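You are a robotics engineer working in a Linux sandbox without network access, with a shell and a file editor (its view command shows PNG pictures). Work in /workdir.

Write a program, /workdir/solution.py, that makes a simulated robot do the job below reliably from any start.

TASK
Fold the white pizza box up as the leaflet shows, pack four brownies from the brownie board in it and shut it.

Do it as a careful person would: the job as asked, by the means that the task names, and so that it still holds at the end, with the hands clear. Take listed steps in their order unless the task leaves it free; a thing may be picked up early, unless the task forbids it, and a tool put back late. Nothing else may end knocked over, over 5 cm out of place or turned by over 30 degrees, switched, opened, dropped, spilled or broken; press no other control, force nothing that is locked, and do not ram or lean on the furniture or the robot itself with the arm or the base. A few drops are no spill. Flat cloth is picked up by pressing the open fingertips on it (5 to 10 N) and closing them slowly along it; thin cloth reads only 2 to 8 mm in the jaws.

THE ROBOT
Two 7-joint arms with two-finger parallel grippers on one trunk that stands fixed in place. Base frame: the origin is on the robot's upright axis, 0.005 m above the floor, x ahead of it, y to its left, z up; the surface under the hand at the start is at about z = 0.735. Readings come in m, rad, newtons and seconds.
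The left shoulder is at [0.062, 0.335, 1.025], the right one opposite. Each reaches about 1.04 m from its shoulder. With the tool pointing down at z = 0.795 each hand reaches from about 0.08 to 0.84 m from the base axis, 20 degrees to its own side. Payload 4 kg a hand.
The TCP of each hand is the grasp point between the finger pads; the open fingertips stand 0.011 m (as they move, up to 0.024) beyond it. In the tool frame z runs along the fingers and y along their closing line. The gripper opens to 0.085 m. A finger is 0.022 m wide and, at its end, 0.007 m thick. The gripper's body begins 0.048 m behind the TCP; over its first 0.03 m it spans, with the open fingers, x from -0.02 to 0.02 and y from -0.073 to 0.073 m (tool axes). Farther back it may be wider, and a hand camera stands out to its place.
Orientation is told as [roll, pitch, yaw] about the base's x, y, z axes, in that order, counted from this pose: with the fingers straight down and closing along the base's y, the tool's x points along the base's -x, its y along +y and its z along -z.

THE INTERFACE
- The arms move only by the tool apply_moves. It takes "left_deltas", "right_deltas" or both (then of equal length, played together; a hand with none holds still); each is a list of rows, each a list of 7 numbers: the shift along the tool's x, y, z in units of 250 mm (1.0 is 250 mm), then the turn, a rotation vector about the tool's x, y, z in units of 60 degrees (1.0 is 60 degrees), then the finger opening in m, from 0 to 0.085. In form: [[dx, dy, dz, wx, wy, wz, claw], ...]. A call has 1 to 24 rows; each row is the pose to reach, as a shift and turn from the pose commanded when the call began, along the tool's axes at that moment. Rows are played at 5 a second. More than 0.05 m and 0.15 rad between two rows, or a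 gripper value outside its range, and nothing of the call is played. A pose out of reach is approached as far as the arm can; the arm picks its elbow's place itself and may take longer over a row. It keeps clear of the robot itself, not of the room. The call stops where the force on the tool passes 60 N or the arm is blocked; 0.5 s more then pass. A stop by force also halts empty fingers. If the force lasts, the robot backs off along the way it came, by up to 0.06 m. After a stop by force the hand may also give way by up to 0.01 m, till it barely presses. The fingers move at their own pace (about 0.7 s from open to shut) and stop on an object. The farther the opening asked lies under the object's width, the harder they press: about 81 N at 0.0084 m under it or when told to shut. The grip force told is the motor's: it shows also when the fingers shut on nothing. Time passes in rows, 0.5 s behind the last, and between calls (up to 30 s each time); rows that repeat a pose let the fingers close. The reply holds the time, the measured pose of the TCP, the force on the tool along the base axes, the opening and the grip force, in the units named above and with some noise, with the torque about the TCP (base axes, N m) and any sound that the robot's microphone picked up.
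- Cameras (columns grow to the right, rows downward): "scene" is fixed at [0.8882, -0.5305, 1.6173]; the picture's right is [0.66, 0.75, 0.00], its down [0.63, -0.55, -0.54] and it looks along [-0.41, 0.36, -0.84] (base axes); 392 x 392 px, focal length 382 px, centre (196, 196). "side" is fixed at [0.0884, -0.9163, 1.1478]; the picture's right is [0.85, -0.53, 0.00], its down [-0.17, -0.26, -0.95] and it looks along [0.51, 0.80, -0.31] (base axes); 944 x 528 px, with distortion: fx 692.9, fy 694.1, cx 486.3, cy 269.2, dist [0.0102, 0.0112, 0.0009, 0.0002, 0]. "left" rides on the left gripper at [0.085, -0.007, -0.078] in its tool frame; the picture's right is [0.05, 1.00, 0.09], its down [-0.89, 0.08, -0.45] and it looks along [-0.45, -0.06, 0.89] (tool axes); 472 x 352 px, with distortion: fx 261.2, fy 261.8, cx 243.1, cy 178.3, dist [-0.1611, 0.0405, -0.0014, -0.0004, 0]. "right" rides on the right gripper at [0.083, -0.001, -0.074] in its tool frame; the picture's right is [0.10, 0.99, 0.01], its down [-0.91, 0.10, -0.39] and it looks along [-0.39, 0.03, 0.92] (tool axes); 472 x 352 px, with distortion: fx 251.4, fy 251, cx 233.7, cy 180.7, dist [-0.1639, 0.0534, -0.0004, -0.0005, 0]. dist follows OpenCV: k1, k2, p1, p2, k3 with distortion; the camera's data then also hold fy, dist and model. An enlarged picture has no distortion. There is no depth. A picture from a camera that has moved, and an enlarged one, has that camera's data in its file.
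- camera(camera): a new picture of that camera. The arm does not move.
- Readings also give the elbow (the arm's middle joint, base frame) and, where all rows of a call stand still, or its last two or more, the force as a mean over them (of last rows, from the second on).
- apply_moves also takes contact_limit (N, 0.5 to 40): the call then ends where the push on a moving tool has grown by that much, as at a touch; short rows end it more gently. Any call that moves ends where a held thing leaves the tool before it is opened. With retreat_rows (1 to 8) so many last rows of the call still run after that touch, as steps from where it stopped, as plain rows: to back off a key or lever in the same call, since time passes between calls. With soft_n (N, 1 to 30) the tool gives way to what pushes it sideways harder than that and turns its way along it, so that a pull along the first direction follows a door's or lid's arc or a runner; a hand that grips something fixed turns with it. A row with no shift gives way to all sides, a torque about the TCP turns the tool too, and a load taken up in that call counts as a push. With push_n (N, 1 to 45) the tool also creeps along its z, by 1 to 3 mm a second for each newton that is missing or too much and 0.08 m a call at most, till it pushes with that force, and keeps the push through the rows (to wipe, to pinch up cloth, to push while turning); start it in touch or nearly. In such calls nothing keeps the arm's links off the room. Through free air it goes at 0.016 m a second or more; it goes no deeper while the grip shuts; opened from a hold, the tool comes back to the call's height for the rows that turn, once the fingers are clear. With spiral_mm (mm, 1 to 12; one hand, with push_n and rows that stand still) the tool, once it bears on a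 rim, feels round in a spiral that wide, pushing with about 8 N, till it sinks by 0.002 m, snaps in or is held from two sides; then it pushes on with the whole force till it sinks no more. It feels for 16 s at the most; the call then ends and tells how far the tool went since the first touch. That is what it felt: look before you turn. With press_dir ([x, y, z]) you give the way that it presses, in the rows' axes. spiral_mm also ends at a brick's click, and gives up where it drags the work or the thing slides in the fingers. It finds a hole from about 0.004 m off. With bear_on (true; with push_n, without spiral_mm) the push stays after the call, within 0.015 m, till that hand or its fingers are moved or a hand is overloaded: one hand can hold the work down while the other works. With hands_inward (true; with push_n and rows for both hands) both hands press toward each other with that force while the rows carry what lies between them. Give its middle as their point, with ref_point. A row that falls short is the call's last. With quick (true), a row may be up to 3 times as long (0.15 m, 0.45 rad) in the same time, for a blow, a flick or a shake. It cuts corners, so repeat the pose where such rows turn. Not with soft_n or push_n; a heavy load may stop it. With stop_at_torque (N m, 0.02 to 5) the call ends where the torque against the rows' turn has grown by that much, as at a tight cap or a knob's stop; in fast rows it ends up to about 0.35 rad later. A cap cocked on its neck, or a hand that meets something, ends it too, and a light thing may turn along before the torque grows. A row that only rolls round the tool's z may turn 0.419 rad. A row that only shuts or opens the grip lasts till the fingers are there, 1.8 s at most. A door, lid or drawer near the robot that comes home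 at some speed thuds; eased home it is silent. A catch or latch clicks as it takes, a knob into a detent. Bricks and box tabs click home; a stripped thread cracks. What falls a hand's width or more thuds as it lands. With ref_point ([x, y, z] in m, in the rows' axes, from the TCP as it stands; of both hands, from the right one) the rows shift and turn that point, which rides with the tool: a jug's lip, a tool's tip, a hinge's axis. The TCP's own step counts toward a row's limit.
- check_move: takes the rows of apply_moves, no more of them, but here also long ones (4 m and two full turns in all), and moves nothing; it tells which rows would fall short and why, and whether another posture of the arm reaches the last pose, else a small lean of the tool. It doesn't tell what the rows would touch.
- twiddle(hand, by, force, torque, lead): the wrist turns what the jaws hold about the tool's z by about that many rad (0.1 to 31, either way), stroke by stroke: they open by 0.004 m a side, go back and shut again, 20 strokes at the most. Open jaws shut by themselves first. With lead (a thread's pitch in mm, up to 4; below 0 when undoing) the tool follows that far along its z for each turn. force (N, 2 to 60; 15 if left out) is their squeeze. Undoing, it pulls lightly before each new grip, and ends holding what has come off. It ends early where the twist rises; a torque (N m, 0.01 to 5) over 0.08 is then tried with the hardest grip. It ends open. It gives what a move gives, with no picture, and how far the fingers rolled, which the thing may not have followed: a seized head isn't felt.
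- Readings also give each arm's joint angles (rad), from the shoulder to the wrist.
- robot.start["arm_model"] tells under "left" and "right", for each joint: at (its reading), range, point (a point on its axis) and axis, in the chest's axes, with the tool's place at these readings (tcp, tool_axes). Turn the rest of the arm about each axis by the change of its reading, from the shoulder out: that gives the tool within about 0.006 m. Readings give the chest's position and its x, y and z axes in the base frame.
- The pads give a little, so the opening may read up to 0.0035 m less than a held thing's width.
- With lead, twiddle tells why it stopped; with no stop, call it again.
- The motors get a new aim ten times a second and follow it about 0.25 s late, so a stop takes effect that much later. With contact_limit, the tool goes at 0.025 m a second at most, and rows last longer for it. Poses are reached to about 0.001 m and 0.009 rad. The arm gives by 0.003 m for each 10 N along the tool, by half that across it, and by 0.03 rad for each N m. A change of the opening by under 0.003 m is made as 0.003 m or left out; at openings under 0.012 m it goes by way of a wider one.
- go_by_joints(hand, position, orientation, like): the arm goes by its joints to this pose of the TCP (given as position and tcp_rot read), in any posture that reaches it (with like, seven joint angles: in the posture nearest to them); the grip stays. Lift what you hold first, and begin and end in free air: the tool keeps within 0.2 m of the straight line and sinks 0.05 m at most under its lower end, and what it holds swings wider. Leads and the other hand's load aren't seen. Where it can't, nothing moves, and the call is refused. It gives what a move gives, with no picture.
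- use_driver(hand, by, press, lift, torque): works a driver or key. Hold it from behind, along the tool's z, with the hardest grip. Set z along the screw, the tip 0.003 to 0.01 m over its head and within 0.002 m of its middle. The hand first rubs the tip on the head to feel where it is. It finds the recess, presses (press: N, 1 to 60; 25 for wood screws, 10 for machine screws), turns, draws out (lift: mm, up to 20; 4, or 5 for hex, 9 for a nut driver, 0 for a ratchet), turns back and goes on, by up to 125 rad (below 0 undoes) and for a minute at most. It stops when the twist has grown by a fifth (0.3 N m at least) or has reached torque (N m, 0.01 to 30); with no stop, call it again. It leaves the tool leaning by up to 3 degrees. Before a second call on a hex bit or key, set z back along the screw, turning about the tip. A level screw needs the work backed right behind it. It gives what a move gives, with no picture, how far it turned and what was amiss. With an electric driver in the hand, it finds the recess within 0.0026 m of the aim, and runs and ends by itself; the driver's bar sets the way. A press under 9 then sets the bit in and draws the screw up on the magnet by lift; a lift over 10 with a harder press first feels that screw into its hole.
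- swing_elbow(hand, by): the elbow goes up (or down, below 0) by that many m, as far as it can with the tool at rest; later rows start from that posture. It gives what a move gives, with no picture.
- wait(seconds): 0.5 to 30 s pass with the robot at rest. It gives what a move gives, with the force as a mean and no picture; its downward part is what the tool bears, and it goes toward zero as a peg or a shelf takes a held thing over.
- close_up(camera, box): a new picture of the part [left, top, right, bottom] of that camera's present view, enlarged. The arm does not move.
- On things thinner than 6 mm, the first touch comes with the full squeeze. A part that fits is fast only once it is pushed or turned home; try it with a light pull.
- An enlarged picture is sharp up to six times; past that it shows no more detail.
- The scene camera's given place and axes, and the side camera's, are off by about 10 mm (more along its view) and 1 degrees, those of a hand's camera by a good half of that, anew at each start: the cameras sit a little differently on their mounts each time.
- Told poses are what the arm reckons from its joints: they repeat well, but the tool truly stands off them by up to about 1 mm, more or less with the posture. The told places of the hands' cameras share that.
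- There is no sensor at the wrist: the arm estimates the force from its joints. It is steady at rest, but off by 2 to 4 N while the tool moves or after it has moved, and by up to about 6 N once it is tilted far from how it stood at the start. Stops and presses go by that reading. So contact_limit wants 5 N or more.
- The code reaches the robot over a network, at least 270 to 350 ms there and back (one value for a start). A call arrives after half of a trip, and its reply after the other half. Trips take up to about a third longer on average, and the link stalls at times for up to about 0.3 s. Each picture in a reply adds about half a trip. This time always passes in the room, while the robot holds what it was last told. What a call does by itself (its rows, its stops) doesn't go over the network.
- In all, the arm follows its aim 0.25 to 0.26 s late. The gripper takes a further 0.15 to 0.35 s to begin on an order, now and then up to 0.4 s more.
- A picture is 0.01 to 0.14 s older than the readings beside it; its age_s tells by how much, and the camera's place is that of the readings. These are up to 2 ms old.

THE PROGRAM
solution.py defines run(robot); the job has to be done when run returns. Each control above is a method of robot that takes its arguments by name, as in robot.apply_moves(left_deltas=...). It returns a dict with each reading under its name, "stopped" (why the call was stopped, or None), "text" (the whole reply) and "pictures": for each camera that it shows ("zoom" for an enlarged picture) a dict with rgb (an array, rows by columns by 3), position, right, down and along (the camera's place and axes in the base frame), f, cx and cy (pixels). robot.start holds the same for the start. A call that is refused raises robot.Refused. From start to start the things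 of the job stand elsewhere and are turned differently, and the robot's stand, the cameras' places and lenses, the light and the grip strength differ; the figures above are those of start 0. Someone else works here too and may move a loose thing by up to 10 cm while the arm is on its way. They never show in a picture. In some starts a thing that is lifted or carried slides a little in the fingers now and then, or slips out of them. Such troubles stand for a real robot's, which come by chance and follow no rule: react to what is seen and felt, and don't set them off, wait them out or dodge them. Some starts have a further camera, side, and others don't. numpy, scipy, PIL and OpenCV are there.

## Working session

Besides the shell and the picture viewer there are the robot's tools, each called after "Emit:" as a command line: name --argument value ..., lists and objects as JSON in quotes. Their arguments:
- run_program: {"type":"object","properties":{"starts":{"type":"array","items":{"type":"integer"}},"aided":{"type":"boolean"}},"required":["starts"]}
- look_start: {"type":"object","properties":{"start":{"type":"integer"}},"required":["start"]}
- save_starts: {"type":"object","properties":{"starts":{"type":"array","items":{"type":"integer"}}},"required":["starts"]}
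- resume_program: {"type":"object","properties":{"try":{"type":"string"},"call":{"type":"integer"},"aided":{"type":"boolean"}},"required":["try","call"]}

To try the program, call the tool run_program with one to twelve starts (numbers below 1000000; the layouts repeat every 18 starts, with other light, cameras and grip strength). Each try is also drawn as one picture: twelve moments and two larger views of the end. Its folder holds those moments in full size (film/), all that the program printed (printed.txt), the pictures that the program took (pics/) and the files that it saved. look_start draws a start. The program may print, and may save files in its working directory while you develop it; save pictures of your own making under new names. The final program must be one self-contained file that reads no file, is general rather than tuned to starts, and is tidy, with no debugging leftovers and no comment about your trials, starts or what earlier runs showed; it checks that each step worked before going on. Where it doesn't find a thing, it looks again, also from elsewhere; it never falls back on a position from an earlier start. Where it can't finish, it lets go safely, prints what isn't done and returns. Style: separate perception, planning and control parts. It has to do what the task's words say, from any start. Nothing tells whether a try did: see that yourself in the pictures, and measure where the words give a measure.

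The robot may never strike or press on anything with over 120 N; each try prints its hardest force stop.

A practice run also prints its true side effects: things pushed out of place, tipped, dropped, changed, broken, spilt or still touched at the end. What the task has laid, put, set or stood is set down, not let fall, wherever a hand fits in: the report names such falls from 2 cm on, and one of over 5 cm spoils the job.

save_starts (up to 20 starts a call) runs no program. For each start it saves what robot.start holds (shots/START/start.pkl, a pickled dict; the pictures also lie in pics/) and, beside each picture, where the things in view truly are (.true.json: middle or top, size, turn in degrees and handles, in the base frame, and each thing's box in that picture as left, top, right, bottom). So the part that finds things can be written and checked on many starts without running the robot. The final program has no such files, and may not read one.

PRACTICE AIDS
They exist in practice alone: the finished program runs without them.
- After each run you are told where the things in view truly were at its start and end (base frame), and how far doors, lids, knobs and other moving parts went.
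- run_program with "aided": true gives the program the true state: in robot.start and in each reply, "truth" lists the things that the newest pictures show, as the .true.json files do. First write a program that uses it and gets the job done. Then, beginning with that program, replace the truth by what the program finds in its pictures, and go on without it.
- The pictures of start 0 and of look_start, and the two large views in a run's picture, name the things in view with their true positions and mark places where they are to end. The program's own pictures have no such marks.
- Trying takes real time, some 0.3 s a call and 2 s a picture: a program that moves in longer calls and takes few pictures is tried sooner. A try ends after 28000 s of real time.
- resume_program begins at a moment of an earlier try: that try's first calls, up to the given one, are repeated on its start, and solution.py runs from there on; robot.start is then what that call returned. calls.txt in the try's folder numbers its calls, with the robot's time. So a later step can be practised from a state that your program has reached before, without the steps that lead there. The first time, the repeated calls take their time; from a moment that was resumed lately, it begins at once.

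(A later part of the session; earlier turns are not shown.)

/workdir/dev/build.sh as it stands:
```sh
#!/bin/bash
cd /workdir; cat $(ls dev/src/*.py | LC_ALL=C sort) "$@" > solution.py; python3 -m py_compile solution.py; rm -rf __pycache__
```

```bash
cd /workdir; cat dev/src/4_job.py
```

```text
# -------------------------------------------------------------------------- the job

HOLDING_FORCE = 36.0
STATION_PLAY = 25.0
SEARCH_AREA = ((250, -300), (800, 500))

# A brownie is squeezed by a share of its width that grows with the number of slips; a quarter would break it.
SQUEEZES = (0.1, 0.125, 0.15, 0.165, 0.175, 0.175, 0.185)


class Job:
    def __init__(self, robot):
        self.arms = Arms(robot)
        self.box = self.table = self.station = None
        self.views = []
        self.marks = dict(FLAT_PARTS)
        self.headroom = {"left": 110, "right": 110}
        self.survey_shifts = itertools.cycle([(0, 0, 0), (-30, -90, 30), (30, 60, 30)])
        self.brownie_sizes = []
        self.slips = 0

    # Looking

    def survey(self):
        """Finds the blank, corrects the cameras' mounts by it and maps the table."""
        arms, views, shift = self.arms, [], next(self.survey_shifts)
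        for hand in HANDS:
            arms.mounts[hand][:] = 0
            arms.unwind(hand, survey_poses(hand, shift)[1])
        for left, right in zip(*(survey_poses(hand, shift) for hand in HANDS)):
            arms.travel(left=left, right=right)
            views += [arms.look(hand) for hand in HANDS]
        rough, _ = search_shape(views, FLAT_BLANK, *SEARCH_AREA, 740, range(-180, 180, 3))
        self.box, agreement = fit_shape(views, FLAT_BLANK, rough, (20, 12, 6, 3), 10, True)
        if agreement < 0.4:
            raise Failure("the flat box isn't found")
        for hand in HANDS:
            for height, swing, lean in ((170, 80, 0), (260, 0, 25), (170, -80, 0)):
                arms.travel(**{hand: hover_pose(hand, self.box.at((0, 40, 0)), height, swing, lean),
                               OTHER[hand]: rest_pose(OTHER[hand])})
                views.append(arms.look(hand))
        self.box, agreement = fit_shape(views, FLAT_BLANK, self.box, (12, 6, 3), 10, True)
        if agreement < 0.75:
            raise Failure("the pictures of the flat box don't agree")
        self.feel_table()
        table = Table(views, self.box)
        table.board = find_board(views[2:6], table)
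        self.table = table
        self.locate()

    def feel_table(self):
        pose = self.box.hand(0, 0, CARD, -60 - self.box.yaw)
        self.approach(left=pose, right=rest_pose("right"))
        self.arms.press("left", pose, 14)
        self.box = self.box.sub(0, 0, self.box.local(self.arms.pose("left").tips)[2] - CARD + PAD_GIVE)

    def locate(self):
        """Finds the box anew by the edges that are still where the blank has them, or by its rim."""
        shape = edges(*self.marks.values())
        most_turn, middle = (180, 70) if "lid" in self.marks else (42, 45)
        for height in (230, 280, 250, 230):
            self.approach(**lookout_poses(self.box.at((0, middle, 0)), height))
            self.views = [self.arms.look(hand) for hand in HANDS]
            place, self.agreement = fit_shape(self.views, shape, self.box, (12, 6, 3))
            if self.agreement > 0.55:
                self.box = place
                return
            x, y, z = self.box.origin
            rough, _ = search_shape(self.views, shape, (x - 150, y - 150), (x + 150, y + 150), z,
                                    self.box.yaw + np.arange(-most_turn, most_turn + 1, 3))
            place, agreement = fit_shape(self.views, shape, rough, (12, 6, 3))
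            if agreement > 0.4:
                self.box = place
        raise Failure("the box isn't found again")

    def box_in_place(self):
        self.glance = share_seen([self.arms.look(hand) for hand in HANDS], edges(*self.marks.values()), self.box, 4)
        return self.glance > 0.3

    # Common moves

    def clear(self, *hands):
        for hand in hands:
            self.arms.rise(hand, self.box.origin[2] + self.headroom[hand])

    def approach(self, **goals):
        """Brings hands over these poses, high enough to pass over the box."""
        self.clear(*goals)
        heights = {hand: self.box.local(goal.tips)[2] for hand, goal in goals.items()}
        self.arms.travel(**{hand: goal.shifted(UP * max(self.headroom[hand] - heights[hand], 0))
                            for hand, goal in goals.items()})

    def get_ready(self, work):
        holding = pressing_pose(self.box, *best_stance(self.table, self.box, work))
        self.approach(**{work.hand: work.parts[0](self.box)[0].poses[0], OTHER[work.hand]: holding})
        return holding

    def begin(self, work):
        """One hand holds the box down, the other is ready over its first pose."""
        holding = self.get_ready(work)
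        if not self.box_in_place():
            self.locate()
            holding = self.get_ready(work)
        self.arms.press(OTHER[work.hand], holding, HOLDING_FORCE)

    def do(self, work, pinches=()):
        """Does a work and looks at the box. The parts numbered in `pinches` have to end with card in the fingers."""
        self.begin(work)
        for number, part in enumerate(work.parts):
            self.arms.play(work.hand, part(self.box))
            if number in pinches:
                self.expect_width(work.hand, CARD)
        self.clear(work.hand)
        self.locate()

    def pinches(self, hand, width):
        return -1.7 < self.arms.pose(hand).opening - width < 2.5

    def expect_width(self, hand, width):
        if not self.pinches(hand, width):
            raise Failure("the card isn't between the fingers as it should be")

    def slide_to_station(self):
        """Slides the box to where the next folds need it, unless it is there."""
        if self.station is None or apart(self.box, self.station.place) < STATION_PLAY:
            return
        goal, outline, grips = self.station
        grip, places = sliding_way(self.table, grips, outline, self.box, goal)
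        hand = grip.hand
        self.approach(**{hand: grip.pose(self.box, 26), OTHER[hand]: rest_pose(OTHER[hand])})
        self.arms.move(**{hand: [grip.pose(self.box, 26)]})
        self.arms.move(**{hand: [grip.pose(self.box)] * 4})
        self.expect_width(hand, grip.thickness)
        self.arms.move(20, **{hand: [grip.pose(place, lift=1) for place in places] + [grip.pose(goal)]})
        self.arms.move(**{hand: [grip.pose(goal, 26)] * 4})
        self.box = goal
        self.locate()
        if apart(self.box, goal) > STATION_PLAY:
            raise Failure("the box hasn't come along")

    def let_go(self):
        """Opens the fingers a little and lifts both hands off the work, the one that holds it down last."""
        for hand in sorted(HANDS, key=lambda hand: self.arms.force(hand)[2]):
            pose = self.arms.pose(hand)
            self.arms.move(**{hand: [pose.opened(min(pose.opening + 14, 85) if pose.opening > 1 else 0)] * 3})
            if self.box is not None:
                self.clear(hand)

    def attempt(self, step, *details, tries=5):
        """Does a step, and does it again from a fresh look if it fails."""
        for number in range(tries):
            try:
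                if number:
                    self.let_go()
                if number and self.table is not None:
                    self.locate()
                self.slide_to_station()
                return step(*details)
            except Failure as failure:
                if number == tries - 1:
                    raise
                print("Trying again: %s." % failure)

    # The leaflet's steps

    def find_things(self):
        self.attempt(self.survey)

    def raise_side(self, sides):
        """Raises the handiest of these side walls, and leaves only that one in the list."""
        side, work = best_side(self.table, self.box, sides)
        sides[:] = [side]
        self.marks.pop(side, None)
        self.do(work)
        if side_angle(self.views, self.box, side) < 65:
            raise Failure("a side wall doesn't stand")
        return side

    def raise_sides(self):
        first = self.attempt(self.raise_side, list(BOTH))
        works = [side_work(-first, near_hand(-first), 90), ears_work(-1), ears_work(1), FRONT_WORK]
        goal = best_place(self.table, works, BLANK_OUTLINE, range(-115, -70, 10))
        self.station = Station(goal, BLANK_OUTLINE, side_grips(first))
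        self.attempt(self.raise_side, [-first])

    def fold_ears_of(self, side):
        self.do(ears_work(side))
        self.note = [round(float(ear_contrast(self.views, self.box, side, end)), 2) for end in BOTH]
        if min(ear_contrast(self.views, self.box, side, end) for end in BOTH) < 0.18:
            raise Failure("an ear isn't folded in")

    def fold_ears(self):
        for side in BOTH:
            self.attempt(self.fold_ears_of, side)

    def see_front(self):
        self.approach(right=front_frame(self.box).hand(85, 0, 110, -90))
        self.note = front_angles(self.views + [self.arms.look("right")], self.box)
        return self.note

    def lift_front(self):
        self.do(FRONT_WORK._replace(parts=[front_lift_strokes]))
        wall, bend = self.see_front()
        if on_inner_wall(wall, bend, INNER_WALL)[1] < 28 or bend < wall - 20:
            raise Failure("the front's creases aren't broken")

    def roll_front(self):
        rolling = partial(front_roll_strokes, start=self.see_front())
        self.begin(FRONT_WORK._replace(parts=[rolling]))
        self.arms.play("right", rolling(self.box))

    def pinch_front(self):
        self.begin(FRONT_WORK._replace(parts=[front_pinch_strokes]))
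        self.arms.play("right", front_pinch_strokes(self.box))

    def seat_tabs(self):
        """From the front held between the fingers, works its tabs into their slots and presses them home."""
        def height():
            return self.box.local(self.arms.pose("right").tips)[2]

        for _ in range(3):
            if self.arms.pose("right").opening > 3 * CARD + 0.9:
                self.arms.play("right", front_rock_strokes(self.box, height()))
        self.expect_width("right", 3 * CARD)
        self.arms.play("right", front_slot_strokes(self.box, height()))
        for stroke in front_click_strokes(self.box):
            if self.arms.heard.count("click") < 2:
                self.arms.play("right", [stroke])

    def front_stands(self):
        self.note = share_seen(self.views, FRONT_RIM, self.box, 5)
        return self.note > 0.75

    def lock_front(self):
        if self.front_stands():
            self.pinch_front()
        else:
            self.arms.heard = ""
            self.roll_front()
        self.seat_tabs()
        self.clear("right")
        self.locate()
        if "click" not in self.arms.heard:
            raise Failure("the tabs haven't clicked in")

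    def fold_front(self):
        del self.marks["front"]
        self.attempt(self.lift_front)
        self.attempt(self.lock_front)
        self.marks.update(TRAY_PARTS)

    def see_lid(self):
        self.note = lid_angles(self.views, self.box)
        return self.note

    def lift_lid(self):
        self.do(lid_work() if self.marks.pop("lid", None) else lid_work(self.see_lid()), [0])
        if self.see_lid().slope < 64:
            raise Failure("the lid doesn't stand")

    def raise_lid(self):
        works = [lid_work(), wing_work(-1), wing_work(1), FLAP_WORK, PACKING_WORK, SHUTTING_WORK]
        goal = best_place(self.table, works, TRAY_OUTLINE, range(-40, 25, 10))
        self.station = Station(goal, TRAY_OUTLINE, TRAY_GRIPS)
        self.headroom["left"] = 225
        self.attempt(self.lift_lid)

    def fold_wing(self, side):
        creased = self.see_lid().wings[side] > 48
        self.do(wing_work(side, creased), [] if creased else [0])
        if self.see_lid().wings[side] < 83:
            raise Failure("a wing of the lid isn't square to it")

    def fold_flap(self):
        self.do(FLAP_WORK, [0])
        if self.see_lid().flap < 28:
            raise Failure("the lid's flap isn't creased")

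    def fold_lid_flaps(self):
        for side in BOTH:
            self.attempt(self.fold_wing, side)
        self.attempt(self.fold_flap)

    # The brownies

    def look_down_on(self, spot):
        self.approach(right=overhead_pose(spot), left=rest_pose("left"))
        return self.arms.look("right")

    def see_tray(self):
        self.locate()
        self.slide_to_station()
        return TrayView(self.look_down_on(self.box.origin), self.box)

    def seek_brownies(self, wanted):
        """The brownies outside the box: those on the board and, if it is short of them, those round about."""
        found = []
        for spot in search_spots(self.table.board.place.origin, self.box.origin):
            if len(found) < wanted:
                found += [brownie for brownie in loose_brownies(self.look_down_on(spot), self.table, self.box)
                          if all(apart(brownie.place, other.place, 0) > 35 for other in found)]
        self.brownie_sizes += [brownie.size for brownie in found]
        return found

    def close_in(self, brownie):
        """Hovers right over a brownie and gives its place as seen from there."""
        place = brownie.place
        for _ in range(3):
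            aim, hover = place, brownie_pose(place, RIM, 85)
            self.approach(right=hover)
            self.arms.move(20, right=[hover])
            view = self.arms.look("right")
            seen = fit_block([view], aim.origin, BROWNIE_HEIGHT, BROWNIE_SIZES, 14)
            place = Frame(seen.place.origin, aim.yaw + wrap(seen.place.yaw - aim.yaw, 90))
            self.note = (brownie, Block(place, seen.size))
            if covers_place(view, place) and apart(place, aim, 25) < 10:
                return place
        raise Failure("the brownie isn't where it was")

    def take(self, place, size):
        """Closes the fingers on a soft brownie, no farther than it needs; gives their opening."""
        def astride(opening):
            return brownie_pose(place, 0, opening)

        self.arms.move(right=[brownie_pose(place, RIM, size + 15)] * 3)
        if self.arms.move(12, touch=8, right=[astride(size + 15)]):
            raise Failure("a finger meets something beside the brownie")
        opening = size * (1 - SQUEEZES[min(self.slips, len(SQUEEZES) - 1)])
        self.arms.move(right=[astride(size + 8)] * 4)
        # Two short steps keep the force low, and after a slightly wider order the jaws don't squeeze on.
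        self.arms.move(right=[astride(opening + 4.8)] * 3 + [astride(opening)] * 3 + [astride(opening + 0.5)] * 6)
        return opening + 0.5

    def lift(self, place, opening):
        """Lifts a brownie a little and watches it; one that creeps out of the fingers is set down again."""
        before = self.arms.look("right")
        self.arms.move(5, right=[brownie_pose(place, LIFT, opening)] * 20)
        self.note = slip_between(before, self.arms.look("right"), place)
        if self.note > 2.5:
            self.slips += 1
            self.arms.move(5, right=[brownie_pose(place, 0, opening)])
            raise Failure("the brownie slips in the fingers")

    def expect_held(self):
        if self.arms.grip_force("right", 1) < 0.9 and self.arms.grip_force("right", 5) < 0.3:
            self.slips += 1
            raise Failure("the brownie has left the fingers")

    def pack_one(self, brownie, berth, others):
        place = self.close_in(brownie)
        size = np.median(self.brownie_sizes) + 2.2
        raised = grip_raise(self.table, Block(place, size))
        place, box = place.sub(0, 0, raised), self.box.sub(0, 0, raised)
        obstacles = [(tray_block(box), RIM), (self.table.board, BOARD_HEIGHT + raised)]
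        obstacles += [(other, BROWNIE_HEIGHT + raised) for other in others if apart(other.place, brownie.place, 0) > 10]
        opening = self.take(place, size)
        self.lift(place, opening)
        self.arms.move(25, right=carrying_way(self.arms.commanded["right"], box, berth, obstacles))
        self.expect_held()
        self.arms.play("right", laying_strokes(self.box, berth, opening))
        self.arms.move(right=[self.arms.commanded["right"].opened(size + 6)] * 3)
        self.clear("right")

    def pack(self):
        empty = tray = self.attempt(self.see_tray)
        for _ in range(22):
            free = [berth for berth in BERTHS if not tray.holds(berth, empty)]
            if not free:
                return
            packed = [Block(self.box.sub(*berth, CARD), np.mean(BROWNIE_SIZES)) for berth in BERTHS if berth not in free]
            astray = [brownie for brownie in tray.brownies(empty)
                      if all(beyond_block(other, brownie.place.origin) > 12 for other in packed)]
            try:
                loose = self.seek_brownies(len(free))
                choice, others = astray if astray and len(loose) < len(free) else loose, packed + astray + loose
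                if not choice:
                    raise Failure("no brownie is found")
                self.pack_one(best_grasp(self.table, self.box, choice, others), free[0], others)
            except Failure as failure:
                print("Trying again: %s." % failure)
                self.let_go()
            tray = self.attempt(self.see_tray)
        raise Failure("not all four brownies are in the box")

    # The lid

    def is_shut(self):
        """An open lid hides the back rim from in front, and one that is ajar the front rim from behind."""
        self.note = [share_seen(self.views, BACK_RIM, self.box, 5)]
        if self.note[0] < 0.6:
            return False
        self.arms.travel(left=self.box.hand(0, 70, 150, 90, 85, 15, 90), right=rest_pose("right"))
        self.note.append(share_seen([self.arms.look("left")], FRONT_RIM, self.box, 5))
        return self.note[1] > 0.6

    def lay_lid(self):
        turns = shutting_turns(self.box)
        self.approach(**{hand: stroke.poses[0] for hand, stroke in turns[:2]})
        for hand, stroke in turns:
            self.arms.play(hand, [stroke])
        self.locate()
        if not self.is_shut():
            raise Failure("the lid isn't shut")

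    def shut(self):
        self.attempt(self.lay_lid, tries=2)
        self.approach(**{hand: rest_pose(hand) for hand in HANDS})


def run(robot):
    job = Job(robot)
    steps = [("finding the box and the brownies", job.find_things), ("raising the side walls", job.raise_sides),
             ("folding the ears in", job.fold_ears), ("locking the front wall", job.fold_front),
             ("raising the lid", job.raise_lid), ("folding the lid's flaps", job.fold_lid_flaps),
             ("packing the brownies", job.pack), ("shutting the box", job.shut)]
    try:
        while steps:
            steps[0][1]()
            del steps[0]
        print("The box is folded, packed and shut.")
    except (Failure, robot.Refused) as failure:
        print("Stopped: %s. Not done: %s." % (failure, ", ".join(name for name, _ in steps)))
        with contextlib.suppress(Failure, robot.Refused):
            job.let_go()
```

```bash
cd /workdir; cat dev/src/3_control.py; cat /tmp/ex8
```

```text
# -------------------------------------------------------------------------- control

ELBOW_UP = [0, 0.5, 0, 1.6, 0, 1, 0]


class Arms:
    """Moves the hands through poses in the base frame, and takes pictures."""

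    def __init__(self, robot):
        self.robot, self.reply = robot, robot.start
        self.commanded = {hand: self.pose(hand) for hand in HANDS}
        self.wanted = dict(self.commanded)
        self.mounts = {name: np.zeros(6) for name in ("scene",) + HANDS}
        self.heard = ""

    def pose(self, hand):
        axes = Rotation.from_euler("xyz", self.reply[hand + "_tcp_rot"]).as_matrix() @ TOOL_DOWN
        opening = float(np.clip(self.reply[hand + "_width"] * 1000, 0, 85))
        return Pose(np.array(self.reply[hand + "_position"]) * 1000, axes, opening)

    def force(self, hand):
        return np.array(self.reply[hand + "_ft_force"])

    def grip_force(self, hand, readings):
        """The mean of several readings, since a light grip is hardly above their noise."""
        forces = [self.reply[hand + "_grip_force"]]
        while len(forces) < readings:
            self.wait(0.5)
            forces.append(self.reply[hand + "_grip_force"])
        return np.mean(forces)

    def look(self, camera):
        picture = self.robot.camera(camera=camera)["pictures"][camera]
        return View(camera, picture, self.mounts[camera], {hand: self.pose(hand) for hand in HANDS})

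    def wait(self, seconds):
        self.reply = self.robot.wait(seconds=seconds)

    def rows(self, hand, poses):
        start = self.commanded[hand]
        return [[*((pose.tcp - start.tcp) @ start.axes / 250),
                 *(Rotation.from_matrix(start.axes.T @ pose.axes).as_rotvec() / np.radians(60)),
                 float(pose.opening) / 1000] for pose in poses]

    def move(self, step=40, touch=None, **ways):
        """Leads the hands through their poses, `step` at most in a row.

        With `touch`, ends at a push of that many newtons and tells whether there was one.
        """
        paths = {hand: divided(self.commanded[hand], way, step) for hand, way in ways.items()}
        options = {"contact_limit": touch} if touch else {}
        for _ in range(max(map(len, paths.values())) + 8):
            for hand in HANDS:
                if hand not in paths and self.wanted[hand] is not self.commanded[hand]:
                    paths[hand] = [self.wanted[hand]]
            paths = {hand: divided(self.commanded[hand], path, 45) for hand, path in paths.items()}
            count = max(map(len, paths.values()))
            paths = {hand: path + path[-1:] * (count - len(path)) for hand, path in paths.items()}
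            played = self.send({hand: path[:24] for hand, path in paths.items()}, options)
            if self.reply["stopped"] and "left the tool" not in self.reply["text"]:
                self.wanted.update({hand: self.commanded[hand] for hand in (ways if touch else HANDS)})
                if touch:
                    return True
                raise Failure("an arm was stopped: %s" % self.reply["stopped"])
            if played >= count:
                return False
            paths = {hand: path[played:] for hand, path in paths.items()}
        raise Failure("an arm keeps stopping")

    def send(self, paths, options):
        """Plays one call, keeps track of the commanded poses and tells how many rows are behind."""
        self.reply = self.robot.apply_moves(
            **{hand + "_deltas": self.rows(hand, path) for hand, path in paths.items()}, **options)
        self.heard += self.reply.get("heard") or ""
        stop = re.search(r"stopped in row (\d+)", self.reply["text"])
        shortfalls = re.findall(r"(left|right) hand out of reach.*?row (\d+)", self.reply["text"])
        played = min([len(path) for path in paths.values()] + [int(row) for _, row in shortfalls])
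        for hand, path in paths.items():
            self.commanded[hand] = self.wanted[hand] = path[played - 1]
        if stop or self.reply["stopped"]:
            self.commanded = {hand: self.pose(hand).opened(self.wanted[hand].opening) for hand in HANDS}
            return (int(stop.group(1)) if stop else played) - 1
        for hand, _ in shortfalls:
            aim = self.wanted[hand]
            self.commanded[hand] = self.wanted[hand] = self.pose(hand).opened(aim.opening)
            if len(divided(self.commanded[hand], [aim], 15, 0.2)) > 1:
                raise Failure("the %s hand can't reach its place" % hand)
        return played + bool(shortfalls)

    def play(self, hand, strokes):
        for stroke in strokes:
            self.move(stroke.step, **{hand: stroke.poses})
            if stroke.dwell:
                self.wait(stroke.dwell)

    def travel(self, **goals):
        """Through free air, the wrists turning the way round that their joints allow."""
        self.move(**{hand: free_way(hand, self.commanded[hand], goal) for hand, goal in goals.items()})

    def rise(self, hand, level):
        """Eases any push, then goes straight up till the fingertips are at this level."""
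        pose = self.commanded[hand]._replace(tcp=self.pose(hand).tcp)
        if pose.tips[2] < level - 3:
            self.move(25, **{hand: [pose, pose, pose.shifted(UP * (level - pose.tips[2]))]})

    def press(self, hand, pose, force):
        """Pushes straight down on what lies under the fingertips in this pose."""
        self.move(**{hand: [pose.shifted(6 * UP)]})
        unloaded = self.force(hand)
        missing = 0.6 * force * UP
        for _ in range(4):
            pose = pose.shifted(-arm_give(hand, pose) @ missing)
            self.move(5, **{hand: [pose]})
            missing = force * UP - (self.force(hand) - unloaded)
            if np.linalg.norm(missing) < 3.5:
                break
        if missing[2] > 0.6 * force:
            raise Failure("the %s hand finds nothing to press on" % hand)

    def unwind(self, hand, goal):
        """Goes to a pose in free air with the elbow up and the wrist in the middle of its range."""
        try:
            self.reply = self.robot.go_by_joints(
                hand=hand, position=list(goal.tcp / 1000), like=ELBOW_UP,
                orientation=list(Rotation.from_matrix(goal.axes @ TOOL_DOWN).as_euler("xyz")))
        except self.robot.Refused:
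            self.travel(**{hand: goal})
            return
        reached = self.pose(hand) if self.reply["stopped"] else goal
        self.commanded[hand] = self.wanted[hand] = reached.opened(self.wanted[hand].opening)

j.look_down_on(j.table.board.place.origin)
B=[t for t in brownies()]
def near(p): return min(brownies(),key=lambda t:np.linalg.norm(np.array(t['centre'])*1000-p))
def plc(t): return Frame([*np.array(t['centre'][:2])*1000,t['foot_top_z'][0]*1000],wrap(t['yaw'],90))
def wid(pl):
    r=A.robot.r.camera(camera='right'); v=View('right',r['pictures']['right'],A.mounts['right'],{h:A.pose(h) for h in HANDS}); xs=np.arange(-28,28.1,0.2)
    g=np.mean([sample(v.rgb[...,0]-0.8*v.rgb[...,2],v.project(pl.at([(x,y,24) for x in xs]))) for y in range(8,19)],0)
    d=np.gradient(ndimage.gaussian_filter1d(g,2))
    return xs[200+np.argmax(d[200:])]-xs[np.argmin(d[:80])]
P=lambda q,h=0:brownie_pose(pl,h,size-q)
st=lambda:'%.0f:%.0f'%(10*(size-A.pose('right').opening),10*A.reply['right_grip_force'])+'!'*bool(A.reply['stopped'])
def S(*p): A.send({'right':list(p)},{}); return st()
def two(r): return S(P(1+r))+'>'+S(P(4.2+r))
def small(r): return S(P(1+r))+'>'+S(P(3.1+r))
def big(r): return S(P(1+r))+'>'+S(P(5.7+r))
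def tiny(r): return '>'.join(S(P(q+r)) for q in (1,1.9,2.8,3.7))
for t,name in zip(B,PATS):
    j.look_down_on(j.table.board.place.origin)
    pl=plc(t); size=t['size'][0]*1000; j.close_in(Block(pl,48)); o=[]
    A.move(12,right=[P(-22)]*2); s0=wid(pl); s1=s0
    for k in range(N if name!='tiny' else N//3):
        r=0.2*np.sin(k); A.move(right=[P(-4+r)]); e=locals()[name](r); w=A.pose('right').opening
        A.wait(0.5)
        if abs(A.pose('right').opening-w)>0.5: e+=','+st()
        if k%4==3:
            A.move(right=[P(-22)]*2); pl=plc(near(pl.origin)); s=wid(pl)
            if abs(s-s1)>0.7: e+='[%.1f]'%(s-s0); s1=s
        log(name,k,e); o.append(re.sub(r':\d\d?(?!\d)','',e))
        if s1<s0-2.2: break
    _print(name,'%.1f'%s0,*o)
```

```bash
cd /workdir; cat dev/src/2c_places.py; cat dev/dbg.py; cat dev/run_a.py; cat dev/resume.py
```

```text
# Where the box has to lie for the folds, and how the other hand holds it down.

Work = namedtuple("Work", "hand parts stances")
Station = namedtuple("Station", "place outline grips")


def stances(spots, headings, lean=25):
    return [(x, y, toward + roll, lean, toward) for (x, y), toward, roll in itertools.product(spots, headings, (0, 180))]


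def side_stances(side):
    return stances([(-side * 40, 0)], outward(-side) + np.array([0, -30, 30, -60, 60]))


def near_hand(side):
    return "right" if side > 0 else "left"


def side_work(side, hand, camera):
    return Work(hand, [partial(side_strokes, side=side, camera=camera)], side_stances(side))


def ears_work(side):
    parts = [partial(ear_strokes, side=side, end=end) for end in BOTH] + [partial(upright_strokes, side=side)]
    return Work(near_hand(side), parts, side_stances(side))


def lid_work(*lid):
    return Work("left", [lambda box: lid_lift_strokes(box, *lid), back_wall_strokes], TRAY_STANCES)


def wing_work(side, creased=False):
    parts = (wing_grasp_strokes, wing_turn_strokes, wing_flatten_strokes, wing_release_strokes)
    return Work("left", [partial(part, side=side) for part in parts[2 * creased:]], TRAY_STANCES)


TRAY_STANCES = (stances([(0, -25)], (-90, -120, -60), 20) + stances([(25, 0)], (0, -30), 20)
                + stances([(28, -10)], [-38], 27))
FRONT_WORK = Work("right", [front_lift_strokes, front_roll_strokes],
                  stances([(0, 45), (-20, 38)], (135, 155)))
FLAP_WORK = Work("left", [flap_grasp_strokes, flap_turn_strokes], TRAY_STANCES)
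SHUTTING_WORK = Work("right", [lambda box: [stroke for hand, stroke in shutting_turns(box) if hand == "right"]], [])
PACKING_WORK = Work("right", [partial(laying_strokes, berth=berth, opening=40) for berth in BERTHS], [])


def margin(table, hand, poses, shifts=np.zeros(3)):
    """What is left of reach, of room round the hand and of table under low fingers, for each shift."""
    middles, radii = (np.concatenate(part) for part in zip(*(pose.spheres() for pose in poses)))
    middles = middles + np.asarray(shifts)[..., None, :]
    aloft = 10 * np.maximum(middles[..., 2] - table.chart.height - 15, 0)
    room = np.minimum(table.clearance(middles) - radii + 10, 2 * table.from_edge(middles) + aloft)
    return np.minimum(reach_margin(hand, poses, shifts), room.min(axis=-1))


def work_margins(table, box, work, shifts=np.zeros(3)):
    """Margins of the working hand, and of the holding hand in each of its stances."""
    poses = poses_of([stroke for part in work.parts for stroke in part(box)])[::2]
    holding = [pressing_pose(box, *stance) for stance in work.stances]
    gaps = arm_gaps(work.hand, poses, holding)
    return margin(table, work.hand, poses, shifts), np.array(
        [np.minimum(margin(table, OTHER[work.hand], [pose], shifts), gap) for pose, gap in zip(holding, gaps)])


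def work_margin(table, box, work, shifts=np.zeros(3)):
    working, holding = work_margins(table, box, work, shifts)
    return np.minimum(working, holding.max(axis=0)) if work.stances else working


def best_stance(table, box, work):
    return work.stances[np.minimum(work_margins(table, box, work)[1], 35).argmax()]


def best_side(table, box, sides):
    """The side wall to raise next, and the work that does it with the most room."""
    options = [(side, side_work(side, hand, camera)) for side in sides
               for hand in (near_hand(side), near_hand(-side)) for camera in (90, -90)]
    return max(options, key=lambda option: min(work_margin(table, box, option[1]), 35))


def best_place(table, works, outline, yaws):
    """The place for the box that leaves these works the most room."""
    middle = np.array([480, 160, table.chart.height])
    shifts = np.array([(x, y, 0) for x in range(-90, 140, 10) for y in range(-140, 150, 10)])
    floor = np.array([(x * SIDE_X, y * END_Y, 0) for x in BOTH for y in BOTH])
    best = (np.inf, None)
    for yaw in yaws:
        box = Frame(middle, yaw)
        card, corners = (box.at(points) + shifts[:, None] for points in (outline, floor))
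        margins = [work_margin(table, box, work, shifts) for work in works]
        margins += [2 * table.clearance(card).min(axis=1) - 20, table.from_edge(card).min(axis=1) + 50,
                    2 * table.from_edge(corners).min(axis=1) + 10]
        strain = np.exp(-np.clip(margins, -300, 100) / 12).sum(axis=0)
        if strain.min() < best[0]:
            best = (strain.min(), Frame(middle + shifts[strain.argmin()], yaw))
    return best[1]


def sliding_way(table, grips, outline, start, goal):
    """The grip and the places by which the box is slid to open ground, turned there and slid to the goal."""
    pivot = (outline.min(axis=0) + outline.max(axis=0)) / 2
    first, last = start.at(pivot), goal.at(pivot)
    yaws = start.yaw + wrap(goal.yaw - start.yaw) * np.clip(np.arange(-4, 13) / 8, 0, 1)
    best = (np.inf, None)
    for x, y in itertools.product(range(-120, 121, 30), range(-60, 181, 30)):
        via = (first + last) / 2 + (x, y, 0)
        middles = np.vstack([np.linspace(first, via, 5), [via] * 7, np.linspace(via, last, 5)])
        places = [Frame(middle, yaw).sub(*-pivot) for middle, yaw in zip(middles, yaws)]
        card = np.array([place.at(outline) for place in places])
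        room = np.concatenate([table.clearance(card).min(axis=1), table.from_edge(card).min(axis=1) + 25])
        cost = np.exp(-room / 10).sum() + np.linalg.norm(np.diff(middles, axis=0), axis=1).sum() / 500
        for grip in grips:
            strain = cost + 10 * np.exp(-margin(table, grip.hand, [grip.pose(place) for place in places]) / 15)
            if strain < best[0]:
                best = (strain, (grip, places))
    return best[1]


class WallGrip(namedtuple("WallGrip", "hand x y z camera thickness")):
    """A hold on a standing wall, by which the box is slid."""

    def pose(self, box, play=-2, lift=0):
        return box.hand(self.x, self.y, self.z + lift, self.camera, self.thickness + play)


def side_grips(side):
    return [WallGrip(hand, side * SIDE_X, 0, 18, camera, CARD) for hand in HANDS for camera in (90, -90)]


TRAY_GRIPS = [WallGrip("right", 0, 3.5 - END_Y, 31, camera, 3 * CARD) for camera in (180, 0)]


def fingers_round(brownie):
    """Middles of the open fingers, astride a brownie along its x."""
    return brownie.place.at([(x * (brownie.size / 2 + 12), y, 0) for x in BOTH for y in (-10, 0, 10)])


def grip_raise(table, brownie):
    """A brownie that lies at the board's foot is taken so much higher up that the fingers clear the board."""
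    level = table.chart.height + BOARD_HEIGHT
    return level - brownie.place.origin[2] if beyond_block(table.board, fingers_round(brownie)).min() < 9 else 0.0


def best_grasp(table, box, brownies, others):
    """The brownie to take next, its place turned so that the fingers have most room on its x."""
    def merit(brownie):
        place, fingers = brownie.place, fingers_round(brownie)
        rooms = [beyond_block(other, fingers).min() for other in others if apart(other.place, place, 0) > 10]
        rooms += [20, np.abs(beyond_block(tray_block(box), fingers)).min(),
                  margin(table, "right", [brownie_pose(place, height, 70) for height in (45, 70)])]
        turned = abs(wrap(place.yaw - box.yaw))
        if over_tray(box, place.origin):
            return min(rooms) - 10 * max(turned - 50, 0)
        return min(rooms) - grip_raise(table, brownie) / 2 - turned / 30 - 8 * over_tray(box, place.at((0, 50, 0)))

    return max((Block(place.sub(0, 0, yaw=by), size) for place, size in brownies for by in range(0, 360, 90)), key=merit)


import pickle,sys,traceback
np.set_printoptions(suppress=True,precision=1,linewidth=200)
def things(r):
    t=r.get('truth') or []
    return t['things'] if isinstance(t,dict) else t
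SEEN={}; SHOTS=[]; JOB=[None]; TRUE={}; NCALL=[0]
def log(*a):
    with open('log.txt','a') as f: print(*a,file=f)
def ang(r):
    o=[]
    for t in things(r):
        k=''.join(w[0] for w in t['name'][16:].split()).upper()
        if 'now' in t and abs(t['now']-SEEN.get(k,0))>=2.5: o.append(k+'=%d'%t['now']); SEEN[k]=t['now']
        if t['name']=='white pizza box': TRUE['box']=Frame(np.array(t['centre'])*1000-[0,0,1.5],t['yaw']); TRUE['tilt']=t['tilt']
    return ' '.join(sorted(o))
def err():
    j=JOB[0]
    if j.box is None or 'box' not in TRUE: return ''
    return 'e(%.1f %.1f %.1f %.1f)'%(*j.box.local(TRUE['box'].origin),wrap(TRUE['box'].yaw-j.box.yaw))+(' tilt%d'%TRUE['tilt'] if TRUE['tilt']>1 else '')
def _look(self,camera):
    r=self.robot.camera(camera=camera); picture=r['pictures'][camera]
    hands={h:self.pose(h) for h in HANDS}
    f=sys._getframe(1); names=[]
    while f and len(names)<8: names.append(f.f_code.co_name); f=f.f_back
    pickle.dump(dict(name=camera,picture=picture,hands={h:tuple(p) for h,p in hands.items()},truth=things(r),mount=self.mounts[camera].copy(),time=self.reply['time'],who=names,marks=list(JOB[0].marks),box=getattr(JOB[0],'box',None) and (JOB[0].box.origin,JOB[0].box.yaw)),open('v%03d.pkl'%len(SHOTS),'wb'))
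    SHOTS.append(1); self.reply=dict(self.reply,truth=r.get('truth'))
    return View(camera,picture,self.mounts[camera],hands)
Arms.look=_look
class Counted:
    def __init__(s,r): s.r=r; s.start=r.start; s.Refused=r.Refused
    def __getattr__(s,n):
        def call(**k):
            NCALL[0]+=1; r=getattr(s.r,n)(**k)
            notes=[l[:170] for l in r['text'].split('\n') if any(w in l for w in('stopped in','out of reach','leant'))]
            if notes or r.get('heard'): log('  ! c%d'%NCALL[0],*notes,r.get('heard') or '')
            return r
        return call
def traced(cls,name,extra=lambda s,*a,**k:''):
    f=getattr(cls,name)
    def g(s,*a,**k):
        try: return f(s,*a,**k)
        finally:
            A=JOB[0].arms; x=ang(A.reply)
            try: log('c%d t%d v%d %s'%(NCALL[0],A.reply['time'],len(SHOTS),name),extra(s,*a,**k),err(),x)
            except Exception as e: log('c%d'%NCALL[0],name,'?',e)
    setattr(cls,name,g)
def ints(v): return ','.join('%d'%round(x) for x in v)
place=lambda s,*a,**k:ints([*s.box.origin,s.box.yaw])
BR=[]
def brownies():
    b=[t for t in things(JOB[0].arms.reply) if t['name']=='brownie']
    return b
def berr(k):
    b=brownies()
    if not b: return '?'
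    t=min(b,key=lambda t:np.linalg.norm(np.array(t['centre'])*1000-k.place.origin))
    return '(%s y%d s%.1f/%d t%d)'%(ints(k.place.local(np.array(t['centre'])*1000)),wrap(t['yaw']-k.place.yaw,90),k.size,t['size'][0]*1000,t.get('tilt',0))
traced(Job,'survey',place); traced(Job,'slide_to_station',place)
traced(Job,'locate',lambda s,*a,**k:'%.2f'%s.agreement)
traced(Job,'begin',lambda s,w:ints(s.arms.force(OTHER[w.hand]))+' gl%.2f'%s.glance)
for n in ('fold_ears_of','see_front','front_stands','is_shut'): traced(Job,n,lambda s,*a:np.round(s.note,2).tolist())
traced(Job,'close_in',lambda s,*a:berr(s.note[0])+berr(s.note[1]))
traced(Job,'see_lid',lambda s,*a:ints([*s.note[:3],*s.note[3].values()]))
traced(Job,'take',lambda s,p,z:'sq%.1f '%(z-s.arms.pose('right').opening)+berr(Block(p,z)))
traced(Job,'lift',lambda s,p,z:'%.1f g%.1f'%(s.note,s.arms.reply['right_grip_force'])+berr(Block(p,s.arms.pose('right').opening)))
_gf=Arms.grip_force
def gf(s,h,n): s.gf=_gf(s,h,n); return s.gf
Arms.grip_force=gf
traced(Arms,'grip_force',lambda s,h,n:'%.1f'%s.gf+berr(Block(Frame(s.pose(h).tips-4*UP,heading(s.pose(h).axes[:,0])-90),s.pose(h).opening)))
traced(Arms,'play',lambda s,h,*a:'%s w%.1f g%d'%(h[0],s.pose(h).opening,s.reply[h+'_grip_force'])+(' z%d '%JOB[0].box.local(s.pose(h).tips)[2]+tab(JOB[0]) if sys._getframe(2).f_code.co_name in('seat_tabs','roll_front','pinch_front') else ''))
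_print=print
def print(*a,**k):
    _print(*a,**k)
    if 'file' not in k: log('PRINT c%d'%NCALL[0],*a)
def front(j,hand='right'):
    A=j.arms; d={}
    for t in things(A.reply):
        k=''.join(w[0] for w in t['name'][16:].split()).upper()
        if 'now' in t: d[k]=t['now']
    ang(A.reply); f=front_frame(j.box); p=A.pose(hand)
    e=[f.local(p.tips+s*p.axes[:,1]*p.opening/2) for s in BOTH]; e.sort(key=lambda v:v[0])
    return 'c%d in(%.0f %.0f) out(%.0f %.0f) F(%s) g%d FW%s WT%s IW%s E%s %s'%(NCALL[0],e[0][0],e[0][2],e[1][0],e[1][2],ints((A.force(hand)@f.axes)[::2]),A.reply[hand+'_grip_force'],*[round(d.get(k,-99)) for k in ('FW','WT','IW','RFE')],err())
def each(j,strokes):
    for s in strokes:
        j.arms.move(s.step,right=s.poses); _print(front(j))
def true_angles(j,look='scene'):
    d={}
    for t in things(j.arms.robot.r.camera(camera=look) if look else j.arms.reply):
        k=''.join(w[0] for w in t['name'][16:].split()).upper()
        if 'now' in t: d[k]=round(t['now'])
    return d
def lidstate(j,keys=('BW','L','LF','LLW','RLW'),look=None):
    d=true_angles(j,look); A=j.arms; ang(A.reply)
    return ' '.join('%s%s'%(k,d.get(k,'?')) for k in keys)+' w%.1f F(%s) '%(A.pose('left').opening,ints(A.force('left')@j.box.axes))+err()
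def tab(j):
    A=j.arms; d={}
    for t in things(A.reply):
        k=''.join(w[0] for w in t['name'][16:].split()).upper()
        if 'now' in t: d[k]=t['now']
    a=np.cumsum([d.get(k,-99) for k in ('FW','WT','IW')]); L=np.array([43,6.5,43.9])
    f=front_frame(j.box)
    return '%.1f/%.1f/%.1f tab(%.2f %.2f) w%.1f F(%s) %s'%(*[d.get(k,-99) for k in ('FW','WT','IW')],L@cosd(a),1.5+L@sind(a),A.pose('right').opening,ints((A.force('right')@f.axes)[::2]),A.reply.get('heard') or '')
def rows(j,poses,step=3):
    for p in poses:
        j.arms.move(step,right=[p]*2); _print(tab(j))

_init=Job.__init__
def init(s,r): _init(s,r); JOB[0]=s
Job.__init__=init
_run=run
def run(robot):
    try: _run(Counted(robot))
    except Exception as e:
        print('CRASH',e); log(traceback.format_exc()[-900:])
    log('END',' '.join('%s=%d'%kv for kv in sorted(SEEN.items())))
# usage: resume.py RUN:VIEW:CALL[,RUN:VIEW:CALL] 'statements' [more pairs]   (box = fit of views VIEW-2, VIEW-1)
import sys,base64,zlib,subprocess
__name__='x'
exec(open('/workdir/dev/t_br.py').read())
L=lambda a:np.asarray(a).tolist()
states=[];codes=[]
for specs,code in zip(sys.argv[1::2],sys.argv[2::2]):
  for spec in specs.split(','):
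    run,k,call=spec.split(':'); run=run.replace('_','_start'); k=int(k)
    cache='/tmp/st_%s_%d.pkl'%(run,k)
    if os.path.exists(cache): st=pickle.load(open(cache,'rb'))
    else:
        fs,t=rebuild(run)
        vs=[load(f) for f in fs[k-2:k]]
        d=pickle.load(open(fs[k],'rb')) if k<len(fs) else None
        keys=vs[0].d.get('marks')
        allm={**FLAT_PARTS,**TRAY_PARTS}
        box=Frame(*d['box']) if d and not any('slide' in w for w in d['who']) else fit_shape(vs,edges(*[allm[x] for x in keys]),Frame(*vs[0].d['box']),(12,6,3))[0]
        st=dict(mounts={v.name:L(v.mount) for v in vs},box=(L(box.origin),float(box.yaw)),keys=keys,h=float(t.chart.height),edges=[(L(e.origin),float(e.yaw)) for e in t.edges],
            board=(L(t.board.place.origin),float(t.board.place.yaw),float(t.board.size)),stand=base64.b64encode(zlib.compress(np.packbits(t.to_stand==0).tobytes())).decode())
        pickle.dump(st,open(cache,'wb'))
    st['time']=[float(l.split()[1]) for l in open('runs/%s/calls.txt'%run) if l.split()[0]==call][0]; st['code']=len(codes); st['name']=spec
    states.append(st)
  codes.append('def code%d(j,A):\n'%len(codes)+'\n'.join('    '+l for l in code.split('\n'))+'\n')
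open('/tmp/resume_part.py','w').write('''
import base64,zlib
STS=%r
def restored(robot,ST):
    j=JOB[0]=Job(Counted(robot))
    for n,m in ST['mounts'].items(): j.arms.mounts[n][:]=m
    j.box=Frame(*ST['box']); allm={**FLAT_PARTS,**TRAY_PARTS}; j.marks={k:allm[k] for k in ST['keys']}
    if 'lid' not in j.marks: j.headroom['left']=225
    t=j.table=Table.__new__(Table); t.chart=Chart((100, -700), (1100, 800),ST['h'],5.0); t.edges=[Frame(*e) for e in ST['edges']]
    t.board=Block(Frame(*ST['board'][:2]),ST['board'][2]); sh=t.chart.points.shape[:2]
    m=np.unpackbits(np.frombuffer(zlib.decompress(base64.b64decode(ST['stand'])),np.uint8))[:sh[0]*sh[1]].reshape(sh)
    t.to_stand=5*ndimage.distance_transform_edt(m==0)
    return j
%s
def run(robot):
    ST=min(STS,key=lambda s:abs(s['time']-robot.start['time']))
    j=restored(robot,ST); log(ST['name'])
    try: globals()['code%%d'%%ST['code']](j,j.arms)
    except Exception as e:
        print('FAILED',e); log(traceback.format_exc()[-600:])
    log('END',' '.join('%%s=%%d'%%kv for kv in sorted(SEEN.items())))
'''%(states,''.join(codes)))
subprocess.run(['dev/build.sh','dev/dbg.py','/tmp/resume_part.py'])
print([(s['name'],s['time']) for s in states])
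```

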